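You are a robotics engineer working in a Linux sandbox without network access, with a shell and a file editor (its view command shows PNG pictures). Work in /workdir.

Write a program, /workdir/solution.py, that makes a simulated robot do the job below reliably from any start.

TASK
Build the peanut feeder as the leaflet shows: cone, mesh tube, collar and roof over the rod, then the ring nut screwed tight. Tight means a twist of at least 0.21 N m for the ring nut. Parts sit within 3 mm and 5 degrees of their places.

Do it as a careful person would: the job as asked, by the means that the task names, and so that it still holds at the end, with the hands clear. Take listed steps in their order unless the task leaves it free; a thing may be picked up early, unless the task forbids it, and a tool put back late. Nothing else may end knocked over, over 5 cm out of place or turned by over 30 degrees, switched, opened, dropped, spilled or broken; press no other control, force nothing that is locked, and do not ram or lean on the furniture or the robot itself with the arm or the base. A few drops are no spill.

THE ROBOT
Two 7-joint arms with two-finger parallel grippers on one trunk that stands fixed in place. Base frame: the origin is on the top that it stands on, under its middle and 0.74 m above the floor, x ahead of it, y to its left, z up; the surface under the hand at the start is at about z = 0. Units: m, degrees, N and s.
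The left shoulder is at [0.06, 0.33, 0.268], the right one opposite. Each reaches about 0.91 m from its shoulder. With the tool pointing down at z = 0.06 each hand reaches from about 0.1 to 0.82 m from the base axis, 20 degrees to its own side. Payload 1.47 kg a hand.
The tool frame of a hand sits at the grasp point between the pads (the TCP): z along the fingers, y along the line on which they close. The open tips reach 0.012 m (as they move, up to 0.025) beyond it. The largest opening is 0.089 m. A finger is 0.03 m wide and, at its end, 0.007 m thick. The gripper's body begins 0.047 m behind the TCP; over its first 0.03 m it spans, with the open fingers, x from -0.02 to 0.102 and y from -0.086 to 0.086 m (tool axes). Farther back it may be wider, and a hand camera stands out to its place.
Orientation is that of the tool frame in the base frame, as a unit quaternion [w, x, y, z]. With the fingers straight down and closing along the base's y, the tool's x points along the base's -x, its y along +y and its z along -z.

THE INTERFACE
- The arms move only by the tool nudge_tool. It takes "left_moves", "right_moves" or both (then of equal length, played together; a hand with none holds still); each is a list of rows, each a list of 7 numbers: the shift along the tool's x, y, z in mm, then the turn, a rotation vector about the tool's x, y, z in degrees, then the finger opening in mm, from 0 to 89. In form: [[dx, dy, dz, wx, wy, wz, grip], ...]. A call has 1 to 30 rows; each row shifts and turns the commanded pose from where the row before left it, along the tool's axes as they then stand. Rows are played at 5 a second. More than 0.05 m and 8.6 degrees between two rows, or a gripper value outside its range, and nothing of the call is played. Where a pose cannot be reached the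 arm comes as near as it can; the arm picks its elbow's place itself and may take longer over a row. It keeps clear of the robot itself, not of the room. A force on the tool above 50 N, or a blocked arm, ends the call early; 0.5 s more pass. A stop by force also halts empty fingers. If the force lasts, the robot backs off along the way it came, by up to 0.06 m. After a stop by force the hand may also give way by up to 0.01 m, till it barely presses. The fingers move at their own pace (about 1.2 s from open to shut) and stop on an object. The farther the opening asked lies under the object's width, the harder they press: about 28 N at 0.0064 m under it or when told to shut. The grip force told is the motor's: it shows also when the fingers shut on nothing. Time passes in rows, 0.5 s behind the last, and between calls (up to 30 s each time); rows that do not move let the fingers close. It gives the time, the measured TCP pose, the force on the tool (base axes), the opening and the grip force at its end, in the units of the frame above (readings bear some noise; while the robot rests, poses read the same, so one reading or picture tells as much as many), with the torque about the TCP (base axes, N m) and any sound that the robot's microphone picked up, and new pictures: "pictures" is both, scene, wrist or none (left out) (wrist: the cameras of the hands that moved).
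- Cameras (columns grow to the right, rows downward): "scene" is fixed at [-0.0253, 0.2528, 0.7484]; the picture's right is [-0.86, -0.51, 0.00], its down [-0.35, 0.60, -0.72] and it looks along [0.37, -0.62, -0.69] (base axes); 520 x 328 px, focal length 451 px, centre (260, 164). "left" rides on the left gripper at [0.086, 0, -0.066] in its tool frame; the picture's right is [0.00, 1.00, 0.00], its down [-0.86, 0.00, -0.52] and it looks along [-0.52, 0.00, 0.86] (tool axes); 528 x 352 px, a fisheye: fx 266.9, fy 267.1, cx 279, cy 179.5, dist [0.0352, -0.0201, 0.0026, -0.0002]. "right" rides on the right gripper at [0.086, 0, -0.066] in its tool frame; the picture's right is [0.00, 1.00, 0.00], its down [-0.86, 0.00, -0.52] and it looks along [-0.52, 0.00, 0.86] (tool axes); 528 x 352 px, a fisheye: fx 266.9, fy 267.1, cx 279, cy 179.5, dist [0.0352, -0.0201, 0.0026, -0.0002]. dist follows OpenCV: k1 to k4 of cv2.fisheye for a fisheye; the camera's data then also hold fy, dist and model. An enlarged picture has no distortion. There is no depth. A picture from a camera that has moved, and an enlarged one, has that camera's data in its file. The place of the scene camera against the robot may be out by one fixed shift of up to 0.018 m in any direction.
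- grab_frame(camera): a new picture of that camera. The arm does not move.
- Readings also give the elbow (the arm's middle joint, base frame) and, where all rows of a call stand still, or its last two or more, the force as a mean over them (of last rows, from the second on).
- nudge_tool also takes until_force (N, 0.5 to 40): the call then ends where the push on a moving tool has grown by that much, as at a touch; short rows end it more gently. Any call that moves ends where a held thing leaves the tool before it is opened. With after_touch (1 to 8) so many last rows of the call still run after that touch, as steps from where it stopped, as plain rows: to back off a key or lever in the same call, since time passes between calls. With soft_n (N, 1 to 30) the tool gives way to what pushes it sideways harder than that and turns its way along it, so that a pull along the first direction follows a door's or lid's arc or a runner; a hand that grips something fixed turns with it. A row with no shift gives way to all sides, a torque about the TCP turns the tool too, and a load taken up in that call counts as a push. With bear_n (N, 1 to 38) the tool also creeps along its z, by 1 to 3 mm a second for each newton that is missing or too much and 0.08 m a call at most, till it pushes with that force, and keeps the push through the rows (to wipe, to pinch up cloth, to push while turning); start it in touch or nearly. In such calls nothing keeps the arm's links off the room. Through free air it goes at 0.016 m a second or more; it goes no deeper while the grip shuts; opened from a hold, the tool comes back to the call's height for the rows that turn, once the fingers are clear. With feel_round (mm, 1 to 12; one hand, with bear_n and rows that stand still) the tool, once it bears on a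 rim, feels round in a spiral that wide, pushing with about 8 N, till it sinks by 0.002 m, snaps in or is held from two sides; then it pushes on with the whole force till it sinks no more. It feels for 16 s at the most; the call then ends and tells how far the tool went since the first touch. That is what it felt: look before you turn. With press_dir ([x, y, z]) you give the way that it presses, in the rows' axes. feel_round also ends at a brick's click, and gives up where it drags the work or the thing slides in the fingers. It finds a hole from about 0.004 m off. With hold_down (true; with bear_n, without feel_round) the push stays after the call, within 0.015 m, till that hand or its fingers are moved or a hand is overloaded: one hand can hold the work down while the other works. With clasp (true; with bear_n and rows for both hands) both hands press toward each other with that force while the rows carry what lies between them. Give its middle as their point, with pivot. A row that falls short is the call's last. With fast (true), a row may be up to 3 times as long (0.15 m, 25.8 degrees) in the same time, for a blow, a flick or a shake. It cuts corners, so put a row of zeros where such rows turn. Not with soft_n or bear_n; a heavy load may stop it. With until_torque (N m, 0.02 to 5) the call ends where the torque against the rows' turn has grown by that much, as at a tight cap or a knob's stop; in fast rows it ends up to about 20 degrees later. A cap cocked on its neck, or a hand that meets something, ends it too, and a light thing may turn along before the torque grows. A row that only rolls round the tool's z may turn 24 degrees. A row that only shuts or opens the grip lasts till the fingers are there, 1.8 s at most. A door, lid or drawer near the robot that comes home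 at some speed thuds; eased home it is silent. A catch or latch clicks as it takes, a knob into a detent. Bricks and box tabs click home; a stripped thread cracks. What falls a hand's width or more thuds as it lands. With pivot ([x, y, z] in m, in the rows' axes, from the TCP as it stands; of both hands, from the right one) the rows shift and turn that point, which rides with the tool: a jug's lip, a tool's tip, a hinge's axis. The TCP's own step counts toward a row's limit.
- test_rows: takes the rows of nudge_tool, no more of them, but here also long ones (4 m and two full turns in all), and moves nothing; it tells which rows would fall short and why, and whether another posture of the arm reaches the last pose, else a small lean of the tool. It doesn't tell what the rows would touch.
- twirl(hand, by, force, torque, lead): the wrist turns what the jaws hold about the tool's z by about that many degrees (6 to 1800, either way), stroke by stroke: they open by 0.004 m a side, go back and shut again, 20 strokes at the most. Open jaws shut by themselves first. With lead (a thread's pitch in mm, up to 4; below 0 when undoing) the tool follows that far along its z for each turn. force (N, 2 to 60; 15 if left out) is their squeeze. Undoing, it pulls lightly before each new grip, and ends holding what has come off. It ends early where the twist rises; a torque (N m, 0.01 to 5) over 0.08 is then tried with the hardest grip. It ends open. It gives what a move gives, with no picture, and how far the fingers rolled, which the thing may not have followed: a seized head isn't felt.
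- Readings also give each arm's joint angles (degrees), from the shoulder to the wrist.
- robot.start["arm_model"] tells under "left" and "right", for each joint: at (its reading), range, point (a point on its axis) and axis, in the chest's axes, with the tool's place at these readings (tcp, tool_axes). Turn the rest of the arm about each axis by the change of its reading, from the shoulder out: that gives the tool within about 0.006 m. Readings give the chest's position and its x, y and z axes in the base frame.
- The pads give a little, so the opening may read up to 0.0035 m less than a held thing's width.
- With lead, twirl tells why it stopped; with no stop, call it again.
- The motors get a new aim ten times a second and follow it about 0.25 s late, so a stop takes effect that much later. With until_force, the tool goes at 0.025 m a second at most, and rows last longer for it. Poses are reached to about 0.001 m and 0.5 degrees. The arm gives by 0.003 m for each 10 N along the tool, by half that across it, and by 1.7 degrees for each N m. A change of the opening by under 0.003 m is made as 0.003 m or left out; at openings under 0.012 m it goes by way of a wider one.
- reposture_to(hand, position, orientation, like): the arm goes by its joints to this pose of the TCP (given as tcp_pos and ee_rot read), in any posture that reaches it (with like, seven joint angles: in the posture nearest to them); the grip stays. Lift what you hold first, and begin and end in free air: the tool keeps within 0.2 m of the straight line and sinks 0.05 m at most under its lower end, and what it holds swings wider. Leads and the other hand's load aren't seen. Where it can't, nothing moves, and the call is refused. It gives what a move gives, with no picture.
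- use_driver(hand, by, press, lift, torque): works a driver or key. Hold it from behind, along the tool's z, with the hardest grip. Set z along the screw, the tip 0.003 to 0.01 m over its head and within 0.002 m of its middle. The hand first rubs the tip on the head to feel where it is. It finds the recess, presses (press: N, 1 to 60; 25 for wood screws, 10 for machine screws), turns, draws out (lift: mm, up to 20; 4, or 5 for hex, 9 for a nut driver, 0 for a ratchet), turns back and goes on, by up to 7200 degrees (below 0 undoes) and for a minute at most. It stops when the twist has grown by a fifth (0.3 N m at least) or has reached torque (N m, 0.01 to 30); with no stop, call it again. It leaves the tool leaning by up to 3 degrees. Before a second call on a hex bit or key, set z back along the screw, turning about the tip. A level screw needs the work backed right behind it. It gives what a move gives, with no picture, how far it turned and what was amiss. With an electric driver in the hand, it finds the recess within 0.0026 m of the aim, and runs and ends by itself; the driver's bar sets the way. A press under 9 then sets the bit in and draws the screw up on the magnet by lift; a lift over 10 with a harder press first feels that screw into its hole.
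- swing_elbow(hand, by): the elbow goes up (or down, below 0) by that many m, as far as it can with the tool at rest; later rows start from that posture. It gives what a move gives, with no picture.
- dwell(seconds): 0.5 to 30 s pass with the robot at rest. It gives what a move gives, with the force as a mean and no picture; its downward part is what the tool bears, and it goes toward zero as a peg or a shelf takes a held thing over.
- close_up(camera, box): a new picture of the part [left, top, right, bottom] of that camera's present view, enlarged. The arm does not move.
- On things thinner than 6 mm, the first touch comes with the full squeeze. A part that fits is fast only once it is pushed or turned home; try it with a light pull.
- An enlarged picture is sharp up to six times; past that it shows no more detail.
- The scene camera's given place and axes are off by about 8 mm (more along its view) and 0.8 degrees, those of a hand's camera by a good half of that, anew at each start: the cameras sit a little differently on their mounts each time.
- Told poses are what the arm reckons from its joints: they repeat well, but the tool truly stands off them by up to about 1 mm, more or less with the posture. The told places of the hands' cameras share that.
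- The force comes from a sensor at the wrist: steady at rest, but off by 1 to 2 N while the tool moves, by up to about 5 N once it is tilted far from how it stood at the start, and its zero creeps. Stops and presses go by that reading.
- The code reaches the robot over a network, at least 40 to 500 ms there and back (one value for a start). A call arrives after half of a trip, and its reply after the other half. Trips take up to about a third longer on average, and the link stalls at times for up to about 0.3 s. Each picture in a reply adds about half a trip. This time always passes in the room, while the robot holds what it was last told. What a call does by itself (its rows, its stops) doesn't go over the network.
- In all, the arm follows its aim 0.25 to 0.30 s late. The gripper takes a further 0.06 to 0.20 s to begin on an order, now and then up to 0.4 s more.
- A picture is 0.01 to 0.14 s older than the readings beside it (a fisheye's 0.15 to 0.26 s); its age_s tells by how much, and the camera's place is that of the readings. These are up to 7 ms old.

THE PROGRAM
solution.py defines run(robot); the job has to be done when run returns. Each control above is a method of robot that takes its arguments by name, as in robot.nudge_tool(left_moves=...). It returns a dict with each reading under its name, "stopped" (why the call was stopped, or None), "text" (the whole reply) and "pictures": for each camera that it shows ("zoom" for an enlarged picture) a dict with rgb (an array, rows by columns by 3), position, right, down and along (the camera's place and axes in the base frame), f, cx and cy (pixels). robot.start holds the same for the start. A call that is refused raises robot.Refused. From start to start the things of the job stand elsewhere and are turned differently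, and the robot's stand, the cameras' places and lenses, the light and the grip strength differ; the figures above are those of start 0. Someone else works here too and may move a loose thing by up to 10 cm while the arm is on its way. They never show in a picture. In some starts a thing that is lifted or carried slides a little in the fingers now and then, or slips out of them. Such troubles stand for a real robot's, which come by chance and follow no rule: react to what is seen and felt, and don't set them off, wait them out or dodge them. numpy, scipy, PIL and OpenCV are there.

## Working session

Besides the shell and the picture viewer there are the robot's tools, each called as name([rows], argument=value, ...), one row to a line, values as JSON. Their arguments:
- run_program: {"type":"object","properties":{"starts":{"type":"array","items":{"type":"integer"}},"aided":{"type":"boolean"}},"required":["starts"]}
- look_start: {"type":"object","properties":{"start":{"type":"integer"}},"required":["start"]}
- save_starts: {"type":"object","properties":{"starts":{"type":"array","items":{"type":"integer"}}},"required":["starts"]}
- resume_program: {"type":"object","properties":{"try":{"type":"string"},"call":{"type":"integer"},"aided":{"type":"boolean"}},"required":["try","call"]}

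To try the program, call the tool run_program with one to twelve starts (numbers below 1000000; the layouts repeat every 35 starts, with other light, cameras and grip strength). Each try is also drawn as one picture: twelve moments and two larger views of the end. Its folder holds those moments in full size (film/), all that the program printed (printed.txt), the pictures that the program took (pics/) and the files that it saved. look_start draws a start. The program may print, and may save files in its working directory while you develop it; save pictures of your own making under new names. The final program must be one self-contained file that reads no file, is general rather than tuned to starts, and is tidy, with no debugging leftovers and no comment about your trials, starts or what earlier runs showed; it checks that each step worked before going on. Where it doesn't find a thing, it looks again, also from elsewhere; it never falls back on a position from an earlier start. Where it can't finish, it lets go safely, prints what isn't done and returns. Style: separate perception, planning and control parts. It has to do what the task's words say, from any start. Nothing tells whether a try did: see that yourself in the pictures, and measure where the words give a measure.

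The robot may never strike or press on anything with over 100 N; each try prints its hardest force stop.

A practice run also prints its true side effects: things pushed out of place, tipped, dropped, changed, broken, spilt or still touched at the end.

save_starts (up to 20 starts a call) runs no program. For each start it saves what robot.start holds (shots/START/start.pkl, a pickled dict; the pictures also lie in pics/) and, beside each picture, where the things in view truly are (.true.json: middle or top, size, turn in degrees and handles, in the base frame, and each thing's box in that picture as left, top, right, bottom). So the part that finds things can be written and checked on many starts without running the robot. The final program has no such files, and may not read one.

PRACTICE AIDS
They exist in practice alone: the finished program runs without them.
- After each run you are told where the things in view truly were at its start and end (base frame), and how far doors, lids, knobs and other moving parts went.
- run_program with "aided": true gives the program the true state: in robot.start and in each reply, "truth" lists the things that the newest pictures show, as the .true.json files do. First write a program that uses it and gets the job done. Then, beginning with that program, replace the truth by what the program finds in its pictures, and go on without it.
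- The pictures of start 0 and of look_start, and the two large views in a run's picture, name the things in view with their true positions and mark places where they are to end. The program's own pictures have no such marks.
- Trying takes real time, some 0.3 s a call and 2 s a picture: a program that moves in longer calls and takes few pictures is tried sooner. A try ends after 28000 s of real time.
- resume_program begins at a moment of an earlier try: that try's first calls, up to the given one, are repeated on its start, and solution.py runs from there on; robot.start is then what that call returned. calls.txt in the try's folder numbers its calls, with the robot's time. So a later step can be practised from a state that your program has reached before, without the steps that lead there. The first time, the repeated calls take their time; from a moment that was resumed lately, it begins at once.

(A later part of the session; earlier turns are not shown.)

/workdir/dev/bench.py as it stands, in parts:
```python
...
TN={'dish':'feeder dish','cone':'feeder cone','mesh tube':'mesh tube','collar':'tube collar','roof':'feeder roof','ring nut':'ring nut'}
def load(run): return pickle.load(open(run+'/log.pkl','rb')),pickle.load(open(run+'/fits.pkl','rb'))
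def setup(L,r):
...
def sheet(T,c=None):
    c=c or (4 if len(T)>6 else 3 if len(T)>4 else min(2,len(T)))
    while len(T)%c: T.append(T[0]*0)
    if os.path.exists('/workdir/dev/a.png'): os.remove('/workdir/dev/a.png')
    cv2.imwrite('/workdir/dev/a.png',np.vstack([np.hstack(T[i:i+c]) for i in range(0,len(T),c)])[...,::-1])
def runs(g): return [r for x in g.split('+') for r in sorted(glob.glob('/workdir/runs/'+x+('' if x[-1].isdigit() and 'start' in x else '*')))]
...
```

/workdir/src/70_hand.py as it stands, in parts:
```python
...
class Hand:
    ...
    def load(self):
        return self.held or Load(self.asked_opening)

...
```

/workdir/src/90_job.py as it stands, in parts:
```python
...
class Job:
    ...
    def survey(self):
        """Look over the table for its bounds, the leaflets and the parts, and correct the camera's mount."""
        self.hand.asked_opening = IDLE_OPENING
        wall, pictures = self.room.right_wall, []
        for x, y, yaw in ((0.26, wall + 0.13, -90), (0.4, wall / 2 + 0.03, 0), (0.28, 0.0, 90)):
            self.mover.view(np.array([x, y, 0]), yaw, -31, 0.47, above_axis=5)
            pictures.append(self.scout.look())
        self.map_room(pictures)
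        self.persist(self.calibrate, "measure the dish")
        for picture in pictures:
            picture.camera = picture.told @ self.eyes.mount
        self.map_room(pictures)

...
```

View /workdir/dev/a.png

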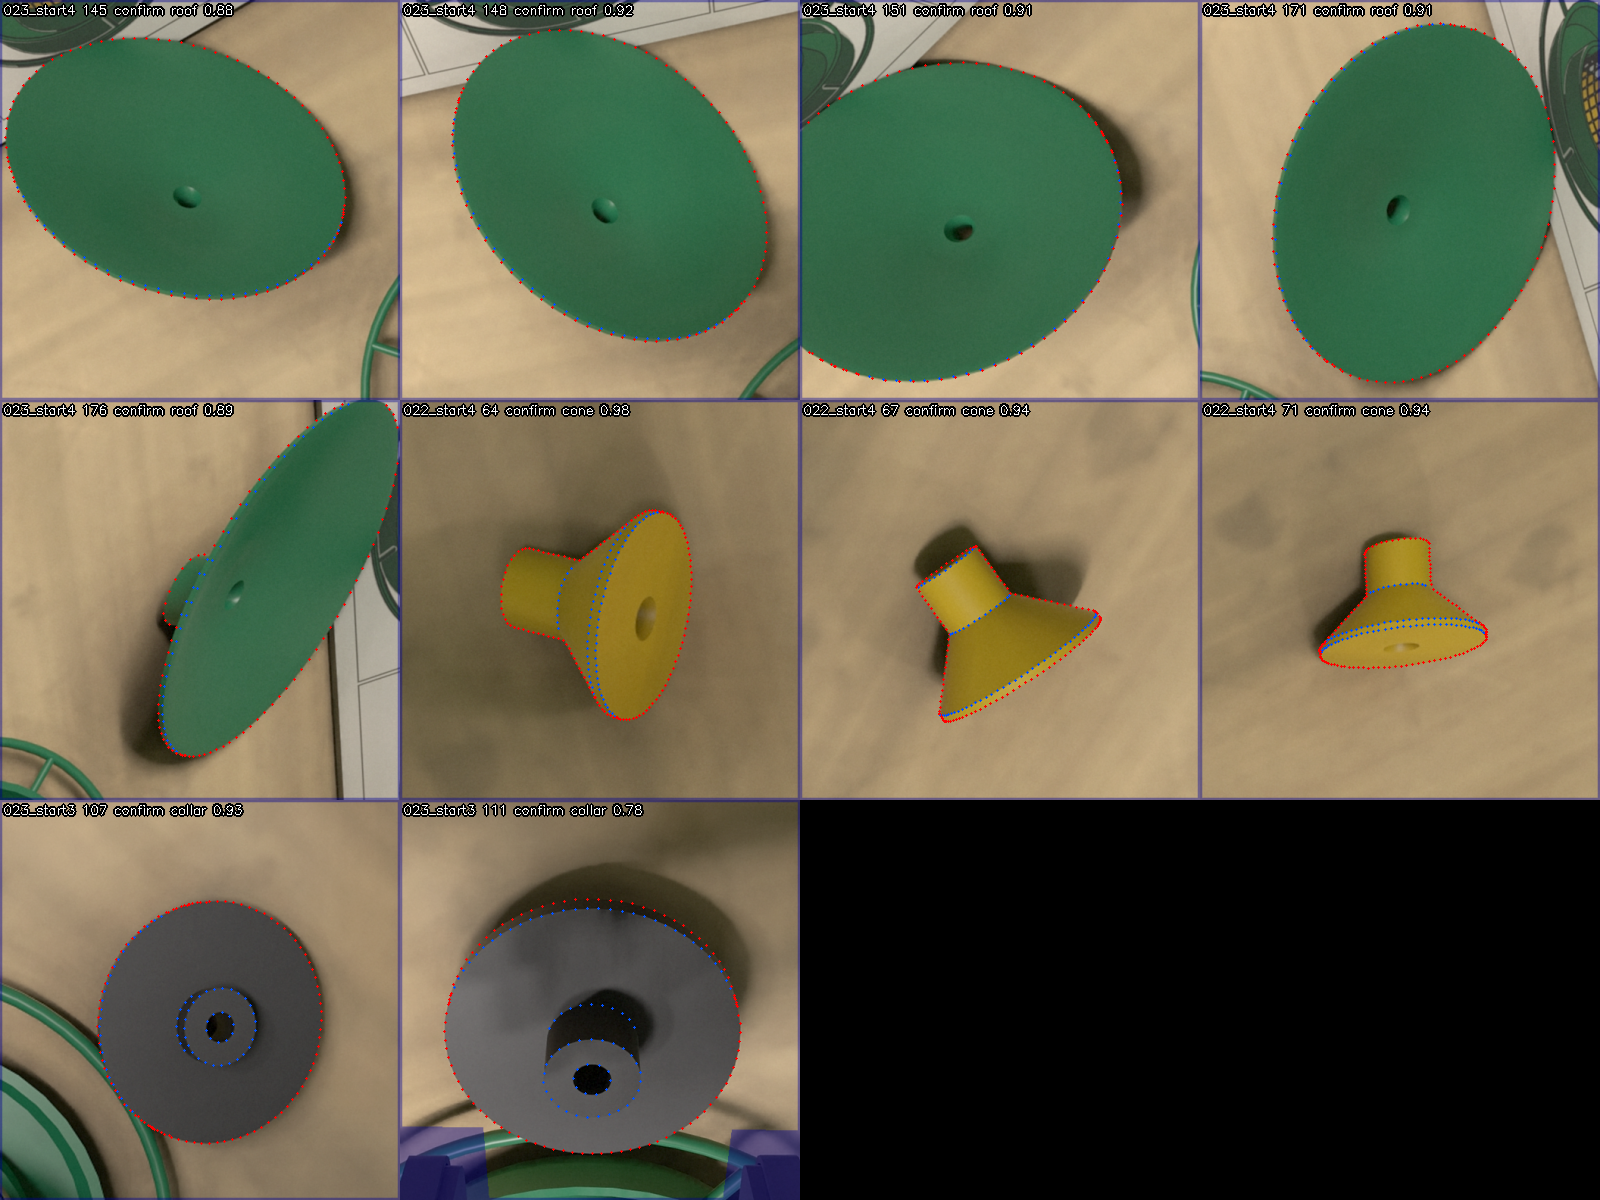

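run_program(starts=[3,4,7,8], aided=true)

```text
start 3: the program ran to its end; ended at 442 s after 166 calls; force stops 0; side effects: none; picture: runs/024_start3/film.png
truly, at the start (base frame, m): feeder dish middle [0.183, -0.182, 0.079], turned -94.0 degrees; feeder cone middle [0.383, -0.266, 0.017], turned 6.0 degrees; mesh tube middle [0.342, -0.173, 0.055], turned -157.0 degrees; tube collar middle [0.342, -0.579, 0.012], turned 64.0 degrees; feeder roof middle [0.423, -0.398, 0.018], turned 61.0 degrees; ring nut middle [0.253, -0.571, 0.007], turned 8.0 degrees; peanut feeder leaflet middle [0.635, -0.188, 0.133], turned -92.0 degrees
truly, at the end (base frame, m): feeder dish middle [0.183, -0.182, 0.079], turned -94.0 degrees; feeder cone middle [0.183, -0.182, 0.021], turned -113.0 degrees; mesh tube middle [0.354, -0.189, 0.055], turned -149.0 degrees; tube collar middle [0.342, -0.579, 0.012], turned 64.0 degrees; feeder roof middle [0.455, -0.325, 0.018], turned 62.0 degrees; ring nut middle [0.253, -0.571, 0.007], turned 8.0 degrees; bending pin middle [0.315, 0.458, 0.028], turned -90.0 degrees; brass roller middle [0.385, 0.486, 0.028], turned -90.0 degrees; bending pin middle [0.315, 0.508, 0.028], turned -90.0 degrees; brass roller middle [0.45, 0.486, 0.028], turned -90.0 degrees; bending jig leaflet middle [0.639, 0.35, 0.133], turned -90.0 degrees; wire guide middle [0.36, 0.605, 0.025], turned -90.0 degrees; bow former middle [0.435, 0.61, 0.028], turned -90.0 degrees
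Trying again to measure the dish: the views of the dish do not agree.
Trying again to put on the mesh tube: the mesh tube slipped out of the fingers.
Trying again to put on the mesh tube: the mesh tube is not where it was.
Trying again to put on the mesh tube: the mesh tube slipped out of the fingers.
Trying again to put on the mesh tube: the mesh tube is not where it was.
Trying again to put on the mesh tube: the mesh tube is not where it was.
Trying again to put on the mesh tube: the mesh tube slipped out of the fingers.
Trying again to put on the mesh tube: the mesh tube is not where it was.
Trying again to put on the mesh tube: no safe way for the arm.
Trying again to put on the mesh tube: no safe way for the arm.
Trying again to put on the mesh tube: no safe way for the arm.
Trying again to put on the mesh tube: no safe way for the arm.
Trying again to put on the mesh tube: no safe way for the arm.
Stopped: could not put on the mesh tube. Not done: put on the mesh tube, put on the collar, put on the roof, put on the ring nut, tighten the nut.

start 4: the program ran to its end; ended at 537 s after 290 calls; force stops 0; side effects: none; picture: runs/024_start4/film.png
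truly, at the start (base frame, m): feeder dish middle [0.329, -0.457, 0.079], turned -88.0 degrees; feeder cone middle [0.436, -0.278, 0.017], turned -81.0 degrees; mesh tube middle [0.307, -0.207, 0.055], turned -144.0 degrees; tube collar middle [0.197, -0.447, 0.012], turned -144.0 degrees; feeder roof middle [0.227, -0.604, 0.018], turned 180.0 degrees; ring nut middle [0.369, -0.575, 0.007], turned 72.0 degrees; bending jig leaflet middle [0.589, 0.25, 0.133], turned -90.0 degrees; peanut feeder leaflet middle [0.597, -0.314, 0.133], turned -90.0 degrees
truly, at the end (base frame, m): feeder dish middle [0.328, -0.459, 0.079], turned -141.0 degrees; feeder cone middle [0.328, -0.46, 0.021], turned 15.0 degrees; mesh tube middle [0.329, -0.46, 0.059], turned 48.0 degrees; tube collar middle [0.328, -0.46, 0.118], turned 73.0 degrees; feeder roof middle [0.328, -0.46, 0.132], turned 10.0 degrees; ring nut middle [0.328, -0.459, 0.17], turned -103.0 degrees; brass roller middle [0.335, 0.386, 0.028], turned -90.0 degrees; brass roller middle [0.4, 0.386, 0.028], turned -90.0 degrees; bending pin middle [0.265, 0.358, 0.028], turned -90.0 degrees; bending pin middle [0.265, 0.408, 0.028], turned -90.0 degrees; bending jig leaflet middle [0.589, 0.25, 0.133], turned -90.0 degrees; wire guide middle [0.31, 0.505, 0.025], turned -90.0 degrees; bow former middle [0.385, 0.51, 0.028], turned -90.0 degrees; peanut feeder leaflet middle [0.597, -0.314, 0.133], turned -90.0 degrees
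Trying again to put on the roof: the fingers missed the roof.
Trying again to tighten the nut: the fingers missed the nut's ring.
The feeder is built; the nut was tightened with 0.32 N m.

start 7: the program ran to its end; ended at 623 s after 300 calls; force stops 0; side effects: none; picture: runs/024_start7/film.png
truly, at the start (base frame, m): feeder dish middle [0.295, -0.325, 0.079], turned -94.0 degrees; feeder cone middle [0.244, -0.12, 0.017], turned 39.0 degrees; mesh tube middle [0.451, -0.135, 0.055], turned 35.0 degrees; tube collar middle [0.139, -0.492, 0.012], turned 28.0 degrees; feeder roof middle [0.332, -0.603, 0.018], turned -115.0 degrees; ring nut middle [0.179, -0.405, 0.007], turned -168.0 degrees; bending jig leaflet middle [0.539, 0.25, 0.133], turned -90.0 degrees; peanut feeder leaflet middle [0.521, -0.42, 0.133], turned -90.0 degrees
truly, at the end (base frame, m): feeder dish middle [0.296, -0.328, 0.079], turned -164.0 degrees; feeder cone middle [0.296, -0.328, 0.021], turned -139.0 degrees; mesh tube middle [0.296, -0.329, 0.059], turned 160.0 degrees; tube collar middle [0.296, -0.329, 0.118], turned -62.0 degrees; feeder roof middle [0.296, -0.328, 0.132], turned -79.0 degrees; ring nut middle [0.296, -0.328, 0.17], turned 68.0 degrees; brass roller middle [0.35, 0.386, 0.028], turned -90.0 degrees; bending jig leaflet middle [0.539, 0.25, 0.133], turned -90.0 degrees; brass roller middle [0.285, 0.386, 0.028], turned -90.0 degrees; bending pin middle [0.215, 0.358, 0.028], turned -90.0 degrees; bending pin middle [0.215, 0.408, 0.028], turned -90.0 degrees; peanut feeder leaflet middle [0.521, -0.42, 0.133], turned -90.0 degrees; bow former middle [0.335, 0.51, 0.028], turned -90.0 degrees; wire guide middle [0.26, 0.505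, 0.025], turned -90.0 degrees; stop block middle [0.2, 0.505, 0.025], turned -90.0 degrees
Trying again to put on the cone: the cone is not where it was.
Trying again to put on the ring nut: the ring nut slipped out of the fingers.
Trying again to put on the ring nut: the ring nut slipped out of the fingers.
The feeder is built; the nut was tightened with 0.32 N m.

start 8: the program ran to its end; ended at 325 s after 139 calls; force stops 0; side effects: none; picture: runs/024_start8/film.png
truly, at the start (base frame, m): feeder dish middle [0.382, -0.354, 0.079], turned -53.0 degrees; feeder cone middle [0.133, -0.081, 0.017], turned 33.0 degrees; mesh tube middle [0.34, -0.163, 0.055], turned -151.0 degrees; tube collar middle [0.193, -0.516, 0.012], turned 90.0 degrees; feeder roof middle [0.353, -0.584, 0.018], turned 163.0 degrees; ring nut middle [0.454, -0.707, 0.007], turned 50.0 degrees; peanut feeder leaflet middle [0.609, -0.32, 0.133], turned -88.0 degrees; bending jig leaflet middle [0.639, 0.25, 0.133], turned -90.0 degrees
truly, at the end (base frame, m): feeder dish middle [0.383, -0.355, 0.079], turned -53.0 degrees; feeder cone middle [0.383, -0.355, 0.021], turned -88.0 degrees; mesh tube middle [0.383, -0.355, 0.059], turned 146.0 degrees; feeder roof middle [0.383, -0.355, 0.132], turned 123.0 degrees; ring nut middle [0.454, -0.707, 0.007], turned 50.0 degrees; bending pin middle [0.315, 0.358, 0.028], turned -90.0 degrees; peanut feeder leaflet middle [0.609, -0.32, 0.133], turned -88.0 degrees; brass roller middle [0.385, 0.386, 0.028], turned -90.0 degrees; bending pin middle [0.315, 0.408, 0.028], turned -90.0 degrees; brass roller middle [0.45, 0.386, 0.028], turned -90.0 degrees; wire guide middle [0.36, 0.505, 0.025], turned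 -90.0 degrees; stop block middle [0.3, 0.505, 0.025], turned -90.0 degrees; bow former middle [0.435, 0.51, 0.028], turned -90.0 degrees; bending jig leaflet middle [0.639, 0.25, 0.133], turned -90.0 degrees
Trying again to put on the roof: the roof slipped out of the fingers.
Trying again to put on the ring nut: no safe way for the arm.
Trying again to put on the ring nut: no safe way for the arm.
Trying again to put on the ring nut: no safe way for the arm.
Trying again to put on the ring nut: no safe way for the arm.
Trying again to put on the ring nut: no safe way for the arm.
Trying again to put on the ring nut: no safe way for the arm.
Trying again to put on the ring nut: no safe way for the arm.
Trying again to put on the ring nut: no safe way for the arm.
Trying again to put on the ring nut: no safe way for the arm.
Trying again to put on the ring nut: no safe way for the arm.
Trying again to put on the ring nut: no safe way for the arm.
Trying again to put on the ring nut: no safe way for the arm.
Stopped: could not put on the ring nut. Not done: put on the ring nut, tighten the nut.
```

```bash
cd /workdir; cat dev/sh.sh; grep -nE "fit |mount|PRINT|route|room" runs/024_start3/dbg.txt | cut -c1-170 | head -120
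```

```text
#!/bin/bash
# sh.sh RUN from to : compact dbg
d=/workdir/runs/$1
awk -F'[][]' -v a=${2:-0} -v b=${3:-9999} '($2+0>=a && $2+0<=b) || $0 !~ /^\[/' $d/dbg.txt | grep -v -E "arrived; joint miss [0-3] |nudge travel.*w [0-9.]+ +$" | sed -E "s/ +/ /g; s/'until_force': /uf/; s/stopped in row ([0-9]+) \(right hand\): /STOP\1 /; s/<<lambda>//; s/nudge //; s/, /,/g; s/the force on the tool changed by as much as asked.*/touch/" | cut -c1-${4:-170}
2:[1] route to [260.0, -433.0, 367.0, -90.0, -31.0, 0.0] cost 0.0 min 0.0 slack 66  cpu 0
5:[4] fit <lambda> collar [340.0, -579.6, -0.0] match 0.96 err [-2.0, -0.6, -0.0] tilt 0.0/0
6:[5] fit <lambda> roof [421.5, -398.9, 0.0] match 0.86 err [-1.4, -0.8, 0.0] tilt 0.1/0
7:[6] fit <lambda> ring nut [246.3, -552.2, 11.6] match 0.87 err [-4.0, 0.1, -0.2] tilt 104.2/104 yaw 8/8.0
8:[6] route to [320.0, -291.0, 367.0, -0.0, -31.0, 0.0] cost 0.0 min 0.0 slack 54  cpu 2
11:[9] fit <lambda> cone [381.2, -266.1, -0.0] match 0.98 err [-1.8, -0.1, -0.5] tilt 0.1/0
12:[10] fit <lambda> mesh tube [340.5, -174.1, -0.0] match 0.71 err [-1.5, -1.0, -0.0] tilt 0.0/0
13:[10] route to [280.0, -80.0, 367.0, 90.0, -31.0, 0.0] cost 0.1 min 0.1 slack 29  cpu 3
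16:[12] room -0.648 0.735 [([0.53, -0.185], -3), ([0.535, 0.355], 1)]
17:[12] route to [165.0, -503.0, 306.0, -59.0, -3.0, 0.0] cost 0.8 min 0.8 slack 32  cpu 4
20:[14] route to [238.0, -322.0, 351.0, 2.0, 10.0, 0.0] cost 2.1 min 2.1 slack 44  cpu 4
23:[17] fit <lambda> dish [181.1, -184.3, -0.0] match 0.85 err [-1.8, -2.3, -0.0] tilt 0.1/0
24:[17] route to [295.0, -279.0, 212.0, 140.0, -30.0, 0.0] cost 0.0 min 0.0 slack 60  cpu 5
28:[20] fit <lambda> dish [182.7, -183.7, -0.1] match 0.86 err [-0.0, -1.6, -0.1] tilt 0.2/0
29:[20] route to [203.0, -159.0, 257.0, 50.0, 12.0, 0.0] cost 0.8 min 0.8 slack 39  cpu 6
32:[22] fit <lambda> dish [181.5, -183.5, -0.1] match 0.82 err [-1.2, -1.4, -0.1] tilt 0.3/0
33:[22] route to [250.0, -240.0, 243.0, -40.0, 25.0, 0.0] cost 0.0 min 0.0 slack 66  cpu 7
36:[24] fit <lambda> dish [180.2, -182.6, -0.1] match 0.83 err [-2.4, -0.5, -0.1] tilt 0.3/0
37:[24] fit calibrate dish [181.2, -184.3, 0.2] match 0.39 err [-1.6, -2.2, 0.2] tilt 0.1/0
38:[24] mount [-1.2, 1.1, -1.7] [ 0.27  0.55 -0.45] sd [0.32 0.54 0.39 0.08 0.07 0.1 ]
39:[24] PRINT Trying again to measure the dish: the views of the dish do not agree.
40:[24] route to [295.0, -277.0, 212.0, 141.0, -30.0, 0.0] cost 0.0 min 0.0 slack 40  cpu 9
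43:[26] fit <lambda> dish [182.4, -182.1, -0.1] match 0.84 err [-0.2, 0.0, -0.1] tilt 0.3/0
44:[26] route to [202.0, -158.0, 257.0, 50.0, 12.0, 0.0] cost 0.8 min 0.8 slack 39  cpu 10
47:[28] fit <lambda> dish [180.6, -184.1, -0.1] match 0.82 err [-2.0, -1.8, -0.1] tilt 0.4/0
48:[28] route to [249.0, -240.0, 243.0, -40.0, 25.0, 0.0] cost 0.0 min 0.0 slack 66  cpu 10
51:[30] fit <lambda> dish [179.6, -183.0, -0.1] match 0.84 err [-3.0, -0.8, -0.1] tilt 0.4/0
52:[30] fit calibrate dish [181.5, -183.8, 0.2] match 0.82 err [-1.4, -1.8, 0.2] tilt 0.1/0
53:[30] mount [-2.3, -0.9, -2.3] [ 0.01  0.61 -0.59] sd [0.3  0.44 0.38 0.06 0.05 0.09]
54:[30] fit calibrate collar [338.6, -579.7, -0.2] match 0.96 err [-3.4, -0.7, -0.2] tilt 0.1/0
55:[30] fit calibrate roof [417.3, -397.8, -0.1] match 0.81 err [-5.6, 0.2, -0.1] tilt 0.3/0
56:[30] fit calibrate ring nut [246.4, -553.5, 11.8] match 0.85 err [-3.8, -1.2, 0.0] tilt 104.1/104 yaw 9/8.0
57:[30] fit calibrate cone [381.2, -269.7, -0.2] match 0.98 err [-1.8, -3.7, -0.7] tilt 0.3/0
58:[30] fit calibrate mesh tube [339.1, -176.7, -0.7] match 0.71 err [-2.7, -3.0, -0.7] tilt 0.7/0
59:[30] fit calibrate dish [181.5, -183.4, 0.1] match 0.83 err [-1.2, -1.5, 0.1] tilt 0.2/0
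60:[30] room -0.653 0.745 [([0.53, -0.18], -3), ([0.53, 0.36], 3)]
61:[30] route to [352.0, -377.0, 197.0, -105.0, 35.0, 0.0] cost 1.2 min 1.2 slack 66  cpu 18
65:[34] fit <lambda> cone [381.7, -265.5, 0.0] match 0.94 err [-1.3, 0.6, -0.5] tilt 0.2/0
71:[39] route to [99.0, -41.0, 258.0, 120.0, 35.0, 0.0] cost 0.4 min 0.4 slack 40  cpu 19
75:[43] fit <lambda> dish [183.1, -182.8, 0.3] match 0.86 err [0.6, -0.3, 0.3] tilt 0.5/0
76:[43] route to [178.0, -178.0, 232.0, 135.0, 35.0, 0.0] cost 0.9 min 0.9 slack 39  cpu 20
80:[46] fit measure_over_rod cone [185.1, -181.4, 188.3] match 0.86 err [0.0, -0.3, -0.2] tilt 0.4/1
81:[46] fit measure_over_rod dish [181.9, -184.3, 0.1] match 0.86 err [-0.9, -1.4, 0.1] tilt 0.7/0
89:[53] route to [271.0, -226.0, 240.0, 155.0, -17.0, 0.0] cost 1.2 min 1.2 slack 33  cpu 22
92:[55] fit measure_on_feeder dish [180.8, -184.2, -0.1] match 0.90 err [-2.0, -1.9, -0.1] tilt 0.3/0
93:[55] fit measure_on_feeder cone [181.3, -184.6, 3.7] match 0.99 err [-1.7, -2.5, -0.8] tilt 0.2/0
94:[55] route to [312.0, -159.0, 189.0, 150.0, 20.0, 0.0] cost 0.0 min 0.0 slack 60  cpu 26
97:[58] fit <lambda> roof [456.4, -325.0, 0.2] match 0.97 err [1.5, 0.1, 0.2] tilt 0.4/0
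98:[58] route to [312.0, -159.0, 189.0, 150.0, 20.0, 0.0] cost 0.0 min 0.0 slack 60  cpu 29
102:[62] fit <lambda> mesh tube [340.3, -173.5, -0.7] match 0.70 err [-1.4, -0.1, -0.7] tilt 0.6/0
109:[68] PRINT Trying again to put on the mesh tube: the mesh tube slipped out of the fingers.
111:[69] route to [259.0, -218.0, 291.0, 29.0, -15.0, 0.0] cost 0.2 min 0.2 slack 64  cpu 30
114:[72] fit <lambda> mesh tube [538.1, -335.1, 19.4] match 0.03 err [211.7, -123.5, 3.3] tilt 45.0/0
115:[72] fit <lambda> mesh tube [553.4, -271.1, 29.0] match 0.36 err [217.1, -152.1, -27.5] tilt 91.6/0
116:[72] fit <lambda> mesh tube [552.6, -381.2, 26.2] match 0.36 err [217.1, -152.2, -27.6] tilt 88.7/0
117:[72] fit <lambda> mesh tube [522.3, -344.2, 24.1] match 0.05 err [221.5, -131.4, -14.2] tilt 72.3/0
118:[72] fit <lambda> mesh tube [517.3, -333.1, 28.9] match 0.06 err [229.9, -133.3, -27.7] tilt 91.7/0
119:[72] fit <lambda> mesh tube [614.4, -281.4, 25.6] match 0.05 err [230.2, -133.9, -27.6] tilt 88.2/0
120:[72] fit <lambda> mesh tube [556.8, -272.1, 23.3] match 0.33 err [209.4, -149.0, -14.3] tilt 71.5/0
121:[72] fit <lambda> mesh tube [557.8, -271.5, 21.5] match 0.36 err [203.5, -140.0, -3.8] tilt 57.4/0
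122:[73] fit <lambda> mesh tube [322.8, 57.2, 7.0] match 0.30 err [-10.5, 245.0, 5.2] tilt 14.8/0
123:[73] fit <lambda> mesh tube [325.3, 32.9, 23.0] match 0.56 err [-11.2, 254.0, -3.6] tilt 58.8/0
124:[73] fit <lambda> mesh tube [301.6, 54.0, 13.9] match 0.06 err [-10.2, 242.0, 6.2] tilt 30.6/0
125:[73] fit <lambda> mesh tube [306.3, 37.3, 20.6] match 0.06 err [-12.3, 247.5, 3.2] tilt 46.9/0
126:[73] fit <lambda> mesh tube [316.0, 63.9, 7.3] match 0.04 err [-4.7, 236.3, 5.1] tilt 16.3/0
127:[73] fit <lambda> mesh tube [322.1, 30.1, 25.9] match 0.01 err [-13.8, 257.1, -14.4] tilt 74.5/0
128:[73] fit <lambda> mesh tube [310.2, 65.8, 21.5] match 0.36 err [9.0, 218.0, 3.0] tilt 48.4/0
129:[73] fit <lambda> mesh tube [341.3, 43.8, 14.4] match 0.05 err [-7.9, 243.4, 6.3] tilt 31.6/0
130:[73] route to [325.0, 67.0, 190.0, 91.0, -25.0, 0.0] cost 0.5 min 0.5 slack 63  cpu 46
134:[77] fit <lambda> mesh tube [327.8, 36.5, 22.1] match 0.28 err [-5.7, 257.1, -4.0] tilt 58.2/0
135:[77] PRINT Trying again to put on the mesh tube: the mesh tube is not where it was.
137:[78] route to [274.0, 2.0, 291.0, 57.0, -15.0, 0.0] cost 0.0 min 0.0 slack 66  cpu 47
140:[81] fit <lambda> mesh tube [408.0, 142.8, 26.5] match 0.09 err [24.1, 327.2, -3.6] tilt 63.1/0
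141:[81] fit <lambda> mesh tube [317.8, 196.5, 25.6] match 0.04 err [15.8, 335.6, -3.8] tilt 62.2/0
142:[81] fit <lambda> mesh tube [396.6, 118.8, 21.2] match 0.04 err [27.6, 325.0, -3.8] tilt 57.0/0
143:[81] fit <lambda> mesh tube [312.3, 183.9, 29.4] match 0.10 err [23.5, 332.1, -14.1] tilt 77.9/0
144:[81] fit <lambda> mesh tube [313.6, 156.7, 22.8] match 0.04 err [23.6, 321.4, -3.5] tilt 58.6/0
145:[81] fit <lambda> mesh tube [401.6, 135.3, 26.3] match 0.05 err [21.5, 338.9, -14.6] tilt 75.1/0
146:[81] fit <lambda> mesh tube [321.4, 203.0, 28.6] match 0.05 err [12.7, 330.9, -14.2] tilt 77.1/0
147:[81] fit <lambda> mesh tube [411.2, 144.1, 28.7] match 0.12 err [21.6, 315.5, -14.3] tilt 77.4/0
148:[82] fit <lambda> mesh tube [612.8, 0.4, 14.1] match 0.27 err [304.7, 176.9, 6.4] tilt 30.6/0
149:[82] fit <lambda> mesh tube [645.5, -0.8, 0.2] match 0.25 err [311.0, 176.8, 0.1] tilt 4.0/0
150:[82] fit <lambda> mesh tube [602.7, 1.5, 23.7] match 0.21 err [314.4, 176.0, -3.9] tilt 60.1/0
151:[82] fit <lambda> mesh tube [693.3, -82.7, 23.9] match 0.10 err [341.4, 136.3, -3.9] tilt 60.3/0
152:[82] fit <lambda> mesh tube [688.3, -94.1, 29.2] match 0.13 err [356.5, 133.6, -14.3] tilt 78.0/0
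153:[82] fit <lambda> mesh tube [696.2, 9.0, 23.0] match 0.11 err [334.9, 143.2, -3.7] tilt 59.1/0
154:[82] fit <lambda> mesh tube [693.0, -91.4, 25.4] match 0.12 err [368.3, 136.4, -27.7] tilt 88.0/0
155:[82] fit <lambda> mesh tube [715.7, 16.2, 29.0] match 0.11 err [368.2, 136.4, -27.7] tilt 91.8/0
156:[83] fit <lambda> mesh tube [420.2, 60.0, 18.8] match 0.30 err [67.9, 268.4, 3.5] tilt 43.8/0
157:[83] fit <lambda> mesh tube [372.3, 58.4, 19.4] match 0.08 err [45.7, 270.0, 3.4] tilt 44.8/0
158:[83] fit <lambda> mesh tube [345.4, 64.2, 21.3] match 0.02 err [39.3, 265.7, 3.4] tilt 47.6/0
159:[83] fit <lambda> mesh tube [398.9, 154.4, 24.0] match 0.03 err [64.5, 280.7, -3.7] tilt 60.3/0
160:[83] fit <lambda> mesh tube [356.0, 127.3, 18.7] match 0.06 err [41.7, 269.7, 3.2] tilt 44.1/0
161:[83] fit <lambda> mesh tube [425.0, 76.2, 23.1] match 0.06 err [54.2, 282.3, -3.9] tilt 59.4/0
162:[83] fit <lambda> mesh tube [347.3, 113.3, 16.9] match 0.04 err [41.3, 266.9, 3.1] tilt 41.4/0
163:[83] fit <lambda> mesh tube [399.2, 151.2, 26.6] match 0.07 err [61.9, 272.1, -14.2] tilt 75.0/0
164:[83] route to [358.0, 10.0, 291.0, 49.0, -15.0, 0.0] cost 0.0 min 0.0 slack 66  cpu 59
167:[86] fit <lambda> mesh tube [569.5, 16.0, 23.0] match 0.36 err [221.6, 144.2, -4.0] tilt 59.5/0
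168:[86] fit <lambda> mesh tube [570.6, -83.1, 27.1] match 0.39 err [230.3, 144.0, -14.2] tilt 75.6/0
169:[86] fit <lambda> mesh tube [567.9, -73.8, 21.9] match 0.35 err [221.5, 145.6, -3.7] tilt 57.7/0
170:[86] fit <lambda> mesh tube [569.2, 22.2, 24.3] match 0.35 err [225.5, 144.3, -14.2] tilt 72.5/0
171:[86] fit <lambda> mesh tube [581.4, 11.3, 18.4] match 0.10 err [222.4, 154.8, 3.0] tilt 43.9/0
172:[86] fit <lambda> mesh tube [566.8, -6.6, 14.1] match 0.08 err [223.1, 140.4, 6.4] tilt 30.7/0
173:[86] fit <lambda> mesh tube [570.7, -86.4, 31.4] match 0.04 err [241.9, 142.0, -27.2] tilt 93.8/0
174:[86] fit <lambda> mesh tube [585.0, 22.5, 24.1] match 0.04 err [241.8, 142.0, -27.3] tilt 86.2/0
175:[87] fit <lambda> mesh tube [329.3, 48.8, 23.7] match 0.29 err [0.6, 269.9, -3.8] tilt 60.0/0
176:[87] fit <lambda> mesh tube [321.8, 54.7, 27.1] match 0.07 err [11.0, 271.1, -3.6] tilt 63.7/0
177:[87] fit <lambda> mesh tube [368.9, 141.2, 24.5] match 0.08 err [11.9, 271.9, -3.8] tilt 61.0/0
178:[87] fit <lambda> mesh tube [341.1, 146.6, 23.0] match 0.11 err [8.3, 273.5, -3.9] tilt 59.2/0
179:[87] fit <lambda> mesh tube [312.6, 61.0, 24.9] match 0.10 err [18.7, 258.7, -3.8] tilt 61.4/0
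180:[87] fit <lambda> mesh tube [379.4, 59.7, 17.4] match 0.06 err [22.1, 263.8, 3.2] tilt 42.2/0
181:[87] fit <lambda> mesh tube [351.6, 60.1, 13.9] match 0.11 err [18.2, 261.6, 6.5] tilt 30.2/0
182:[87] fit <lambda> mesh tube [326.9, 139.7, 23.2] match 0.08 err [14.1, 272.5, -3.8] tilt 59.3/0
183:[88] fit <lambda> mesh tube [690.6, -140.9, 14.1] match 0.05 err [375.6, 52.2, 6.2] tilt 31.1/0
184:[88] fit <lambda> mesh tube [681.0, -105.9, 11.9] match 0.12 err [368.1, 59.9, 6.2] tilt 26.4/0
185:[88] fit <lambda> mesh tube [678.2, -129.7, 19.7] match 0.04 err [380.7, 52.1, 3.2] tilt 45.5/0
186:[88] fit <lambda> mesh tube [713.6, -137.9, 7.3] match 0.06 err [377.9, 50.9, 5.2] tilt 15.6/0
187:[88] fit <lambda> mesh tube [678.1, -114.2, 23.9] match 0.08 err [387.5, 45.3, -3.7] tilt 60.1/0
188:[88] fit <lambda> mesh tube [681.3, -135.1, 27.5] match 0.03 err [398.6, 36.9, -14.3] tilt 76.1/0
189:[88] fit <lambda> mesh tube [702.5, -159.3, 19.7] match 0.05 err [379.4, 51.7, 3.3] tilt 45.5/0
```

```bash
cd /workdir/dev; cat > vp.py <<'EOF'
# vp.py RUN:idx,idx : raw pictures
import sys; from bench import *
T=[]
for a in sys.argv[1:]:
    g,ids=a.split(':'); L=pickle.load(open(runs(g)[-1]+'/log.pkl','rb'))
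    for i in ids.split(','):
        d=L[int(i)][2]['pictures']; im=(d.get('zoom') or d['right'])['rgb']; k=min(780/im.shape[1],520/im.shape[0]); im=cv2.resize((255*(im/255.)**.8).astype(np.uint8),None,fx=k,fy=k); t=np.zeros((520,780,3),np.uint8); t[:im.shape[0],:im.shape[1]]=im; cv2.putText(t,g+':'+i,(3,14),0,.5,(255,0,0),1); T.append(t)
sheet(T,min(2,len(T)))
EOF
python3 vp.py 024_start3:71,73; cd ..; grep -E "PRINT|route|pick<|reach" runs/024_start3/dbg.txt | cut -c1-150 | tail -42
```

```text
[83] route to [358.0, 10.0, 291.0, 49.0, -15.0, 0.0] cost 0.0 min 0.0 slack 66  cpu 59
[88] route to [153.0, -10.0, 291.0, 74.0, -15.0, 0.0] cost 0.0 min 0.0 slack 66  cpu 72
[92] route to [370.0, -165.0, 189.0, 15.0, 20.0, 0.0] cost 0.0 min 0.0 slack 66  cpu 83
[95]    nudge go<pick<fetch 2 {'until_force': 10} t 238.1 p [357.5, -167.9, 157.6] F [-0.1, 0.2, 0.1] Tz 0.03 w 76.4  
[97]    nudge go<pick<fetch 1  t 239.4 p [349.5, -170.4, 136.6] F [-0.4, 0.0, 0.0] Tz 0.02 w 76.4  
[98]    nudge go<reach_in<pick 6 {'until_force': 8} t 241.3 p [338.4, -173.6, 108.1] F [-0.5, -0.2, -0.2] Tz 0.01 w 76.4  
[99]    nudge reach_in<pick<fetch 1  t 242.1 p [338.7, -173.7, 109.4] F [-0.6, 0.0, 0.3] Tz 0.02 w 76.4  
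[100]    nudge set_fingers<pick<fetch 1  t 244.1 p [338.9, -173.8, 109.4] F [-0.4, 0.0, 0.4] Tz 0.03 w 54.7  
[101]    nudge rise<pick<fetch 11  t 245.9 p [338.4, -173.8, 208.4] F [-0.9, -0.2, -0.1] Tz 0.02 w 18.8 stopped in row 7 (right hand): the held thing 
[102] PRINT Trying again to put on the mesh tube: the mesh tube slipped out of the fingers.
[102] route to [254.0, -220.0, 291.0, 29.0, -15.0, 0.0] cost 0.4 min 0.4 slack 62  cpu 84
[105] route to [325.0, 67.0, 190.0, 91.0, -25.0, 0.0] cost 0.5 min 0.5 slack 57  cpu 95
[108]    nudge go<pick<fetch 3 {'until_force': 10} t 268.6 p [324.2, 92.2, 132.3] F [-0.2, -0.3, 0.4] Tz -0.01 w 76.4  
[109] PRINT Trying again to put on the mesh tube: the mesh tube is not where it was.
[110] route to [274.0, 1.0, 291.0, 57.0, -15.0, 0.0] cost 0.0 min 0.0 slack 66  cpu 96
[115] route to [413.0, 9.0, 189.0, -89.0, 15.0, 0.0] cost 0.5 min 0.5 slack 66  cpu 113
[118]    nudge go<pick<fetch 3 {'until_force': 10} t 301.1 p [412.9, 30.9, 103.9] F [-0.6, 0.1, 0.3] Tz -0.01 w 76.4  
[119] PRINT Trying again to put on the mesh tube: the mesh tube is not where it was.
[120] route to [352.0, 23.0, 291.0, 50.0, -15.0, 0.0] cost 0.0 min 0.0 slack 66  cpu 114
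[125] route to [358.0, 10.0, 291.0, 49.0, -15.0, 0.0] cost 0.0 min 0.0 slack 66  cpu 125
[130] route to [339.0, -170.0, 291.0, 30.0, -15.0, 0.0] cost 0.0 min 0.0 slack 66  cpu 140
[134] route to [367.0, -165.0, 189.0, 15.0, 20.0, 0.0] cost 0.0 min 0.0 slack 66  cpu 151
[137]    nudge go<pick<fetch 2 {'until_force': 10} t 356.1 p [355.3, -168.4, 156.1] F [-0.4, -0.1, 0.3] Tz 0.0 w 76.4  
[139]    nudge go<pick<fetch 1  t 357.5 p [349.5, -169.2, 136.9] F [-0.6, -0.1, 0.6] Tz 0.02 w 76.4  
[140]    nudge go<reach_in<pick 7 {'until_force': 8} t 359.5 p [339.9, -171.7, 108.7] F [-0.1, -0.2, 0.3] Tz 0.01 w 76.4  
[141]    nudge reach_in<pick<fetch 1  t 360.4 p [339.9, -171.8, 108.9] F [-0.1, -0.2, 0.3] Tz 0.0 w 76.4  
[142]    nudge set_fingers<pick<fetch 1  t 362.4 p [339.4, -172.3, 108.6] F [-0.5, 0.2, 0.6] Tz 0.03 w 54.7  
[143]    nudge rise<pick<fetch 11  t 364.8 p [339.6, -171.9, 258.4] F [-0.4, -0.7, -0.3] Tz -0.02 w 16.4 stopped in row 10 (right hand): the held thin
[144] PRINT Trying again to put on the mesh tube: the mesh tube slipped out of the fingers.
[144] route to [256.0, -218.0, 291.0, 30.0, -15.0, 0.0] cost 0.3 min 0.3 slack 53  cpu 152
[147] route to [325.0, 67.0, 190.0, 91.0, -25.0, 0.0] cost 0.5 min 0.5 slack 48  cpu 162
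[150]    nudge go<pick<fetch 3 {'until_force': 10} t 387.3 p [324.0, 93.7, 133.1] F [-0.6, 0.0, 0.4] Tz -0.03 w 76.0  
[151] PRINT Trying again to put on the mesh tube: the mesh tube is not where it was.
[152] route to [273.0, 1.0, 291.0, 57.0, -15.0, 0.0] cost 0.0 min 0.0 slack 66  cpu 163
[157] route to [358.0, 10.0, 291.0, 49.0, -15.0, 0.0] cost 0.0 min 0.0 slack 66  cpu 175
[162] route to [153.0, -10.0, 291.0, 74.0, -15.0, 0.0] cost 0.0 min 0.0 slack 66  cpu 187
[165] PRINT Trying again to put on the mesh tube: no safe way for the arm.
[165] PRINT Trying again to put on the mesh tube: no safe way for the arm.
[165] PRINT Trying again to put on the mesh tube: no safe way for the arm.
[165] PRINT Trying again to put on the mesh tube: no safe way for the arm.
[165] PRINT Trying again to put on the mesh tube: no safe way for the arm.
[165] PRINT Stopped: could not put on the mesh tube. Not done: put on the mesh tube, put on the collar, put on the roof, put on the ring nut, tighten 
```

View /workdir/dev/a.png

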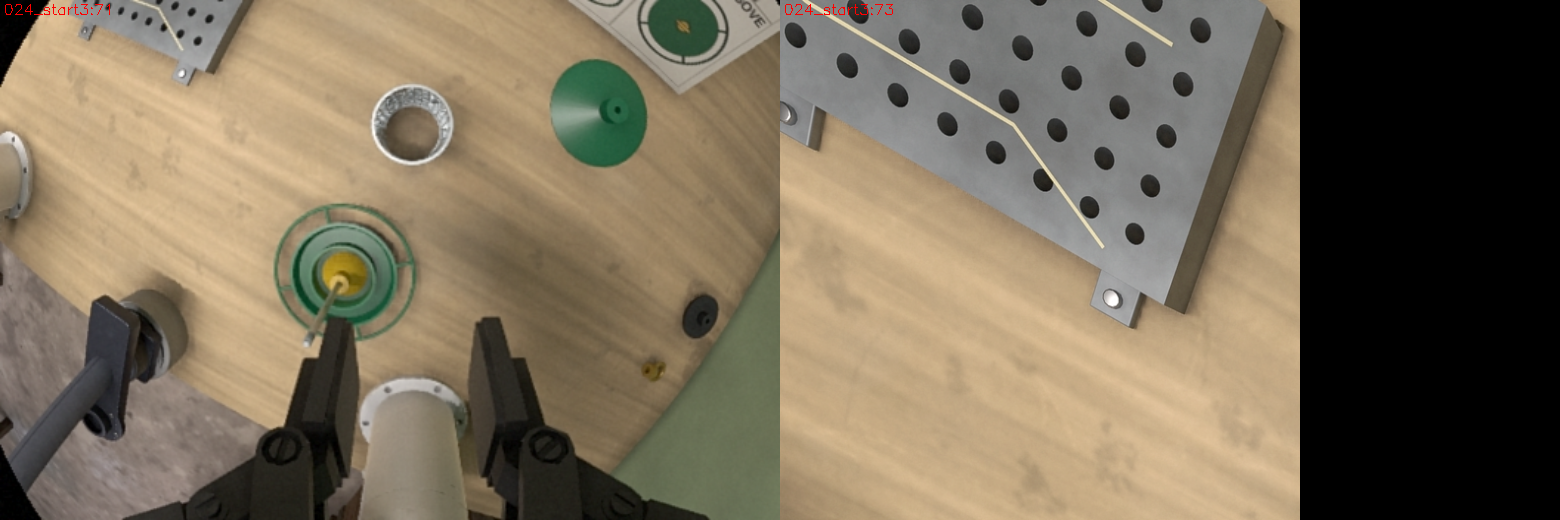

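```bash
cd /workdir; cat dev/replay.py; bash dev/sh.sh 024_start8 108 140 150 | grep -v "Trying again to put on the ring" | tail -40; bash dev/sh.sh 024_start4 118 135 150; grep -n -B8 "missed the nut" runs/024_start4/dbg.txt | cut -c1-170
```

```text
# replay a logged run through the current program (calls answered from the log) to rebuild fits.pkl; only valid while the calls stay the same
import sys,pickle,glob,os,importlib.util,numpy as np
sys.path.insert(0,'/workdir')
run=sorted(glob.glob('/workdir/runs/%s*'%sys.argv[1]))[-1]
L=pickle.load(open(run+'/log.pkl','rb'))
class Rf(Exception): pass
class R:
    Refused=Rf; start=L[0][2]; i=0
    def __getattr__(s,n):
        def call(**kw):
            s.i+=1; assert L[s.i][0]==n,(s.i,n,L[s.i][0]); return L[s.i][2]
        return call
src=''.join(open(f).read() for f in sorted(glob.glob(sys.argv[2]+'/*.py')))+open('/workdir/dev/dbg.py').read()
os.makedirs('/tmp/rp',exist_ok=True); os.chdir('/tmp/rp'); import types; m=types.ModuleType('m'); sys.modules['m']=m; exec(src,m.__dict__); m.run(R())
os.system('cp fits.pkl %s/fits.pkl'%run)
[109] set_fingers<pick<fetch 1 t 235.6 p [351.9,-585.2,46.3] F [0.2,0.0,0.8] Tz -0.01 w 23.2 
[110] rise<pick<fetch 11 t 238.6 p [351.7,-584.1,230.2] F [0.3,-0.4,0.3] Tz 0.0 w 0.0 STOP11 the held thing left the tool; the commanded pose is now t
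[111] set_fingers<release<check_hold 1 t 239.9 p [351.6,-584.1,230.0] F [0.4,-0.2,0.4] Tz -0.01 w 16.0 
[111] PRINT Trying again to put on the roof: the roof slipped out of the fingers.
[111] route to [289.0,-521.0,292.0,-41.0,-15.0,0.0] cost 0.0 min 0.0 slack 66 cpu 44
[114] fit <lambda> roof [351.8,-577.3,-0.2] match 0.90 err [-1.2,0.6,-0.2] tilt 0.2/0
[114] fit <lambda> roof [354.1,-573.6,27.1] match 0.43 err [0.2,11.5,25.6] tilt 23.4/0
[114] fit <lambda> roof [348.9,-580.4,27.1] match 0.41 err [-11.2,-3.2,25.6] tilt 23.4/0
[114] fit <lambda> roof [351.1,-569.9,37.1] match 0.26 err [6.3,3.2,3.8] tilt 148.1/0
[114] fit <lambda> roof [346.3,-578.7,27.1] match 0.42 err [-13.1,2.6,25.6] tilt 23.5/0
[114] fit <lambda> roof [353.6,-579.0,27.0] match 0.31 err [6.2,2.7,25.7] tilt 22.0/0
[114] fit <lambda> roof [353.9,-578.5,27.0] match 0.32 err [-0.9,-6.9,25.7] tilt 21.5/0
[114] fit <lambda> roof [353.3,-570.6,37.8] match 0.41 err [3.8,0.5,3.6] tilt 154.4/0
[114] route to [352.0,-577.0,193.0,-105.0,0.0,0.0] cost 0.4 min 0.4 slack 49 cpu 50
[117] go<pick<fetch 4 {uf10} t 260.4 p [351.3,-577.7,95.8] F [0.2,-0.5,0.4] Tz 0.0 w 44.0 
[118] fit <lambda> roof [351.9,-577.8,0.1] match 0.90 err [-1.2,0.1,0.1] tilt 0.2/0
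[119] go<pick<fetch 1 t 261.7 p [352.1,-577.3,75.8] F [1.2,-0.4,0.6] Tz 0.0 w 44.0 
[120] go<reach_in<pick 6 {uf8} t 263.6 p [352.3,-577.7,45.5] F [0.3,-0.3,0.5] Tz 0.0 w 44.0 
[121] reach_in<pick<fetch 1 t 264.5 p [351.5,-577.9,46.7] F [0.6,-0.6,0.5] Tz 0.0 w 44.0 
[122] set_fingers<pick<fetch 1 t 265.9 p [351.3,-577.9,46.8] F [0.7,-1.0,1.0] Tz -0.02 w 24.0 
[123] rise<pick<fetch 11 t 268.9 p [351.6,-577.5,232.0] F [-0.3,-0.3,-0.4] Tz 0.0 w 24.0 
[123] route to [403.0,-355.0,309.0,-165.0,-0.0,0.0] cost 0.0 min 0.0 slack 49 cpu 51
[126] fit <lambda> dish [382.2,-354.9,-0.1] match 0.82 err [-1.0,0.0,-0.1] tilt 0.2/0
[126] route to [382.0,-355.0,232.0,-150.0,-0.0,0.0] cost 0.0 min 0.0 slack 52 cpu 52
[128] go<thread<add 1 t 277.3 p [381.2,-354.9,234.3] F [0.1,-0.3,0.0] Tz 0.0 w 24.0 
[129] fit measure_over_rod roof [381.2,-354.9,187.6] match 0.90 err [-0.7,0.1,-0.4] tilt 0.1/0
[129] fit measure_over_rod dish [382.2,-354.9,0.0] match 0.66 err [-1.0,0.0,0.0] tilt 0.1/0
[130] go<lower_to_seat<thread 1 t 280.0 p [381.4,-354.9,210.5] F [0.1,-0.6,-0.9] Tz 0.0 w 24.0 
[131] lower_to_seat<thread<add 1 t 280.9 p [381.5,-354.9,210.9] F [0.5,-0.8,-0.6] Tz 0.0 w 24.0 
[132] lower<lower_to_seat<thread 13 {uf7} t 284.2 p [382.3,-355.4,192.7] F [0.1,-0.3,-0.3] Tz 0.0 w 24.0 
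[133] lower<lower_to_seat<thread 5 {uf7} t 285.9 p [381.4,-355.2,168.6] F [0.2,-0.3,0.0] Tz 0.0 w 24.0 
[134] lower<lower_to_seat<thread 9 {uf7} t 288.6 p [382.0,-355.4,160.8] F [-0.2,-0.1,0.7] Tz 0.0 w 24.0 STOP9 the force on the tool changed by as much
[135] set_fingers<release<thread 1 t 290.1 p [382.0,-355.4,160.7] F [0.0,-0.2,0.3] Tz 0.0 w 40.0 
[136] rise<travel<view 2 t 291.3 p [381.8,-355.1,193.7] F [0.2,-0.6,0.6] Tz 0.0 w 40.0 
[136] route to [422.0,-339.0,310.0,-150.0,-5.0,0.0] cost 0.0 min 0.0 slack 40 cpu 55
[138] fit measure_on_feeder dish [382.4,-354.7,-0.1] match 0.96 err [-0.7,0.1,-0.1] tilt 0.2/0
[138] fit measure_on_feeder roof [382.1,-355.2,113.7] match 0.94 err [-0.9,-0.2,-0.3] tilt 0.1/0
[138] PRINT Stopped: could not put on the ring nut. Not done: put on the ring nut,tighten the nut.
[139] leave<run<run 2 t 325.4 p [422.1,-338.6,360.1] F [0.9,-0.2,0.9] Tz -0.01 w 43.2 
[139] cpu 168
[119] go<pick<fetch 4 {uf10} t 256.1 p [179.9,-542.4,95.6] F [0.3,-0.1,-0.2] Tz 0.02 w 43.5 
[120] fit <lambda> roof [173.6,-532.6,-0.0] match 0.83 err [0.6,-0.6,-0.0] tilt 0.1/0
[121] go<pick<fetch 1 t 257.3 p [177.0,-538.8,75.7] F [0.3,0.2,-0.2] Tz 0.02 w 43.5 
[122] go<reach_in<pick 6 {uf8} t 259.1 p [174.3,-534.2,46.0] F [0.3,0.0,-0.1] Tz 0.02 w 43.5 
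[123] reach_in<pick<fetch 1 t 260.0 p [174.4,-534.4,46.3] F [0.3,0.0,-0.2] Tz 0.01 w 43.5 
[124] set_fingers<pick<fetch 1 t 261.9 p [174.4,-534.4,46.3] F [0.6,-0.1,-0.3] Tz 0.02 w 23.9 
[125] rise<pick<fetch 11 t 264.8 p [174.2,-535.3,232.6] F [0.3,0.1,-1.1] Tz 0.02 w 23.9 
[125] route to [304.0,-461.0,317.0,-180.0,10.0,0.0] cost 0.0 min 0.0 slack 66 cpu 51
[128] fit <lambda> dish [328.5,-457.6,-0.3] match 0.79 err [0.2,-0.6,-0.3] tilt 0.2/0
[128] route to [326.0,-458.0,232.0,-180.0,10.0,0.0] cost 0.0 min 0.0 slack 66 cpu 52
[130] go<thread<add 1 t 274.6 p [326.9,-457.7,235.2] F [0.4,-0.2,-0.9] Tz 0.01 w 23.9 
[131] fit measure_over_rod roof [328.6,-458.9,188.3] match 0.83 err [-0.5,-0.7,0.3] tilt 0.9/1
[131] fit measure_over_rod dish [328.2,-457.8,-0.4] match 0.75 err [-0.0,-0.8,-0.4] tilt 0.2/0
[132] go<lower_to_seat<thread 1 t 277.4 p [325.8,-456.7,209.9] F [0.2,-0.2,-0.9] Tz 0.02 w 23.9 
[133] lower_to_seat<thread<add 1 t 278.3 p [326.1,-457.9,210.8] F [0.2,-0.2,-0.8] Tz 0.02 w 23.9 
[134] lower<lower_to_seat<thread 13 {uf7} t 281.5 p [326.4,-458.0,192.6] F [0.4,-0.1,-0.7] Tz 0.01 w 23.9 
[135] lower<lower_to_seat<thread 5 {uf7} t 283.2 p [327.0,-457.2,168.0] F [0.2,0.2,-1.0] Tz 0.01 w 23.9 
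324-[251]    nudge go<screw<tighten 1 {'until_force': 8} t 486.8 p [328.4, -456.9, 189.1] F [0.4, 0.1, -0.1] Tz 0.01 w 40.0  
325-[252]    nudge set_fingers<screw<tighten 1  t 488.0 p [328.6, -457.0, 189.1] F [1.0, -0.3, -0.1] Tz 0.01 w 30.0  
326-[253]    nudge roll<screw<tighten 8 {'bear_n': 5} t 490.3 p [328.4, -457.3, 187.4] F [0.2, 0.0, 4.6] Tz 0.04 w 5.6  
327-[254]    nudge set_fingers<screw<tighten 1  t 492.2 p [328.4, -457.3, 187.4] F [0.3, -0.1, -0.2] Tz 0.01 w 40.0  
328-[255]    nudge roll<screw<tighten 4  t 493.6 p [328.3, -457.0, 185.5] F [0.3, 0.0, -0.3] Tz 0.01 w 40.0  
329-[256]    nudge go<screw<tighten 1 {'until_force': 8} t 494.5 p [328.3, -456.8, 188.8] F [0.2, -0.1, -0.3] Tz 0.01 w 40.0  
330-[257]    nudge set_fingers<screw<tighten 1  t 495.8 p [328.5, -456.8, 188.9] F [1.5, 0.1, 0.0] Tz 0.01 w 30.0  
331-[258]    nudge set_fingers<screw<tighten 1  t 497.0 p [328.5, -456.8, 188.8] F [0.2, 0.0, -0.3] Tz 0.01 w 39.6  
332:[258] PRINT Trying again to tighten the nut: the fingers missed the nut's ring.
```

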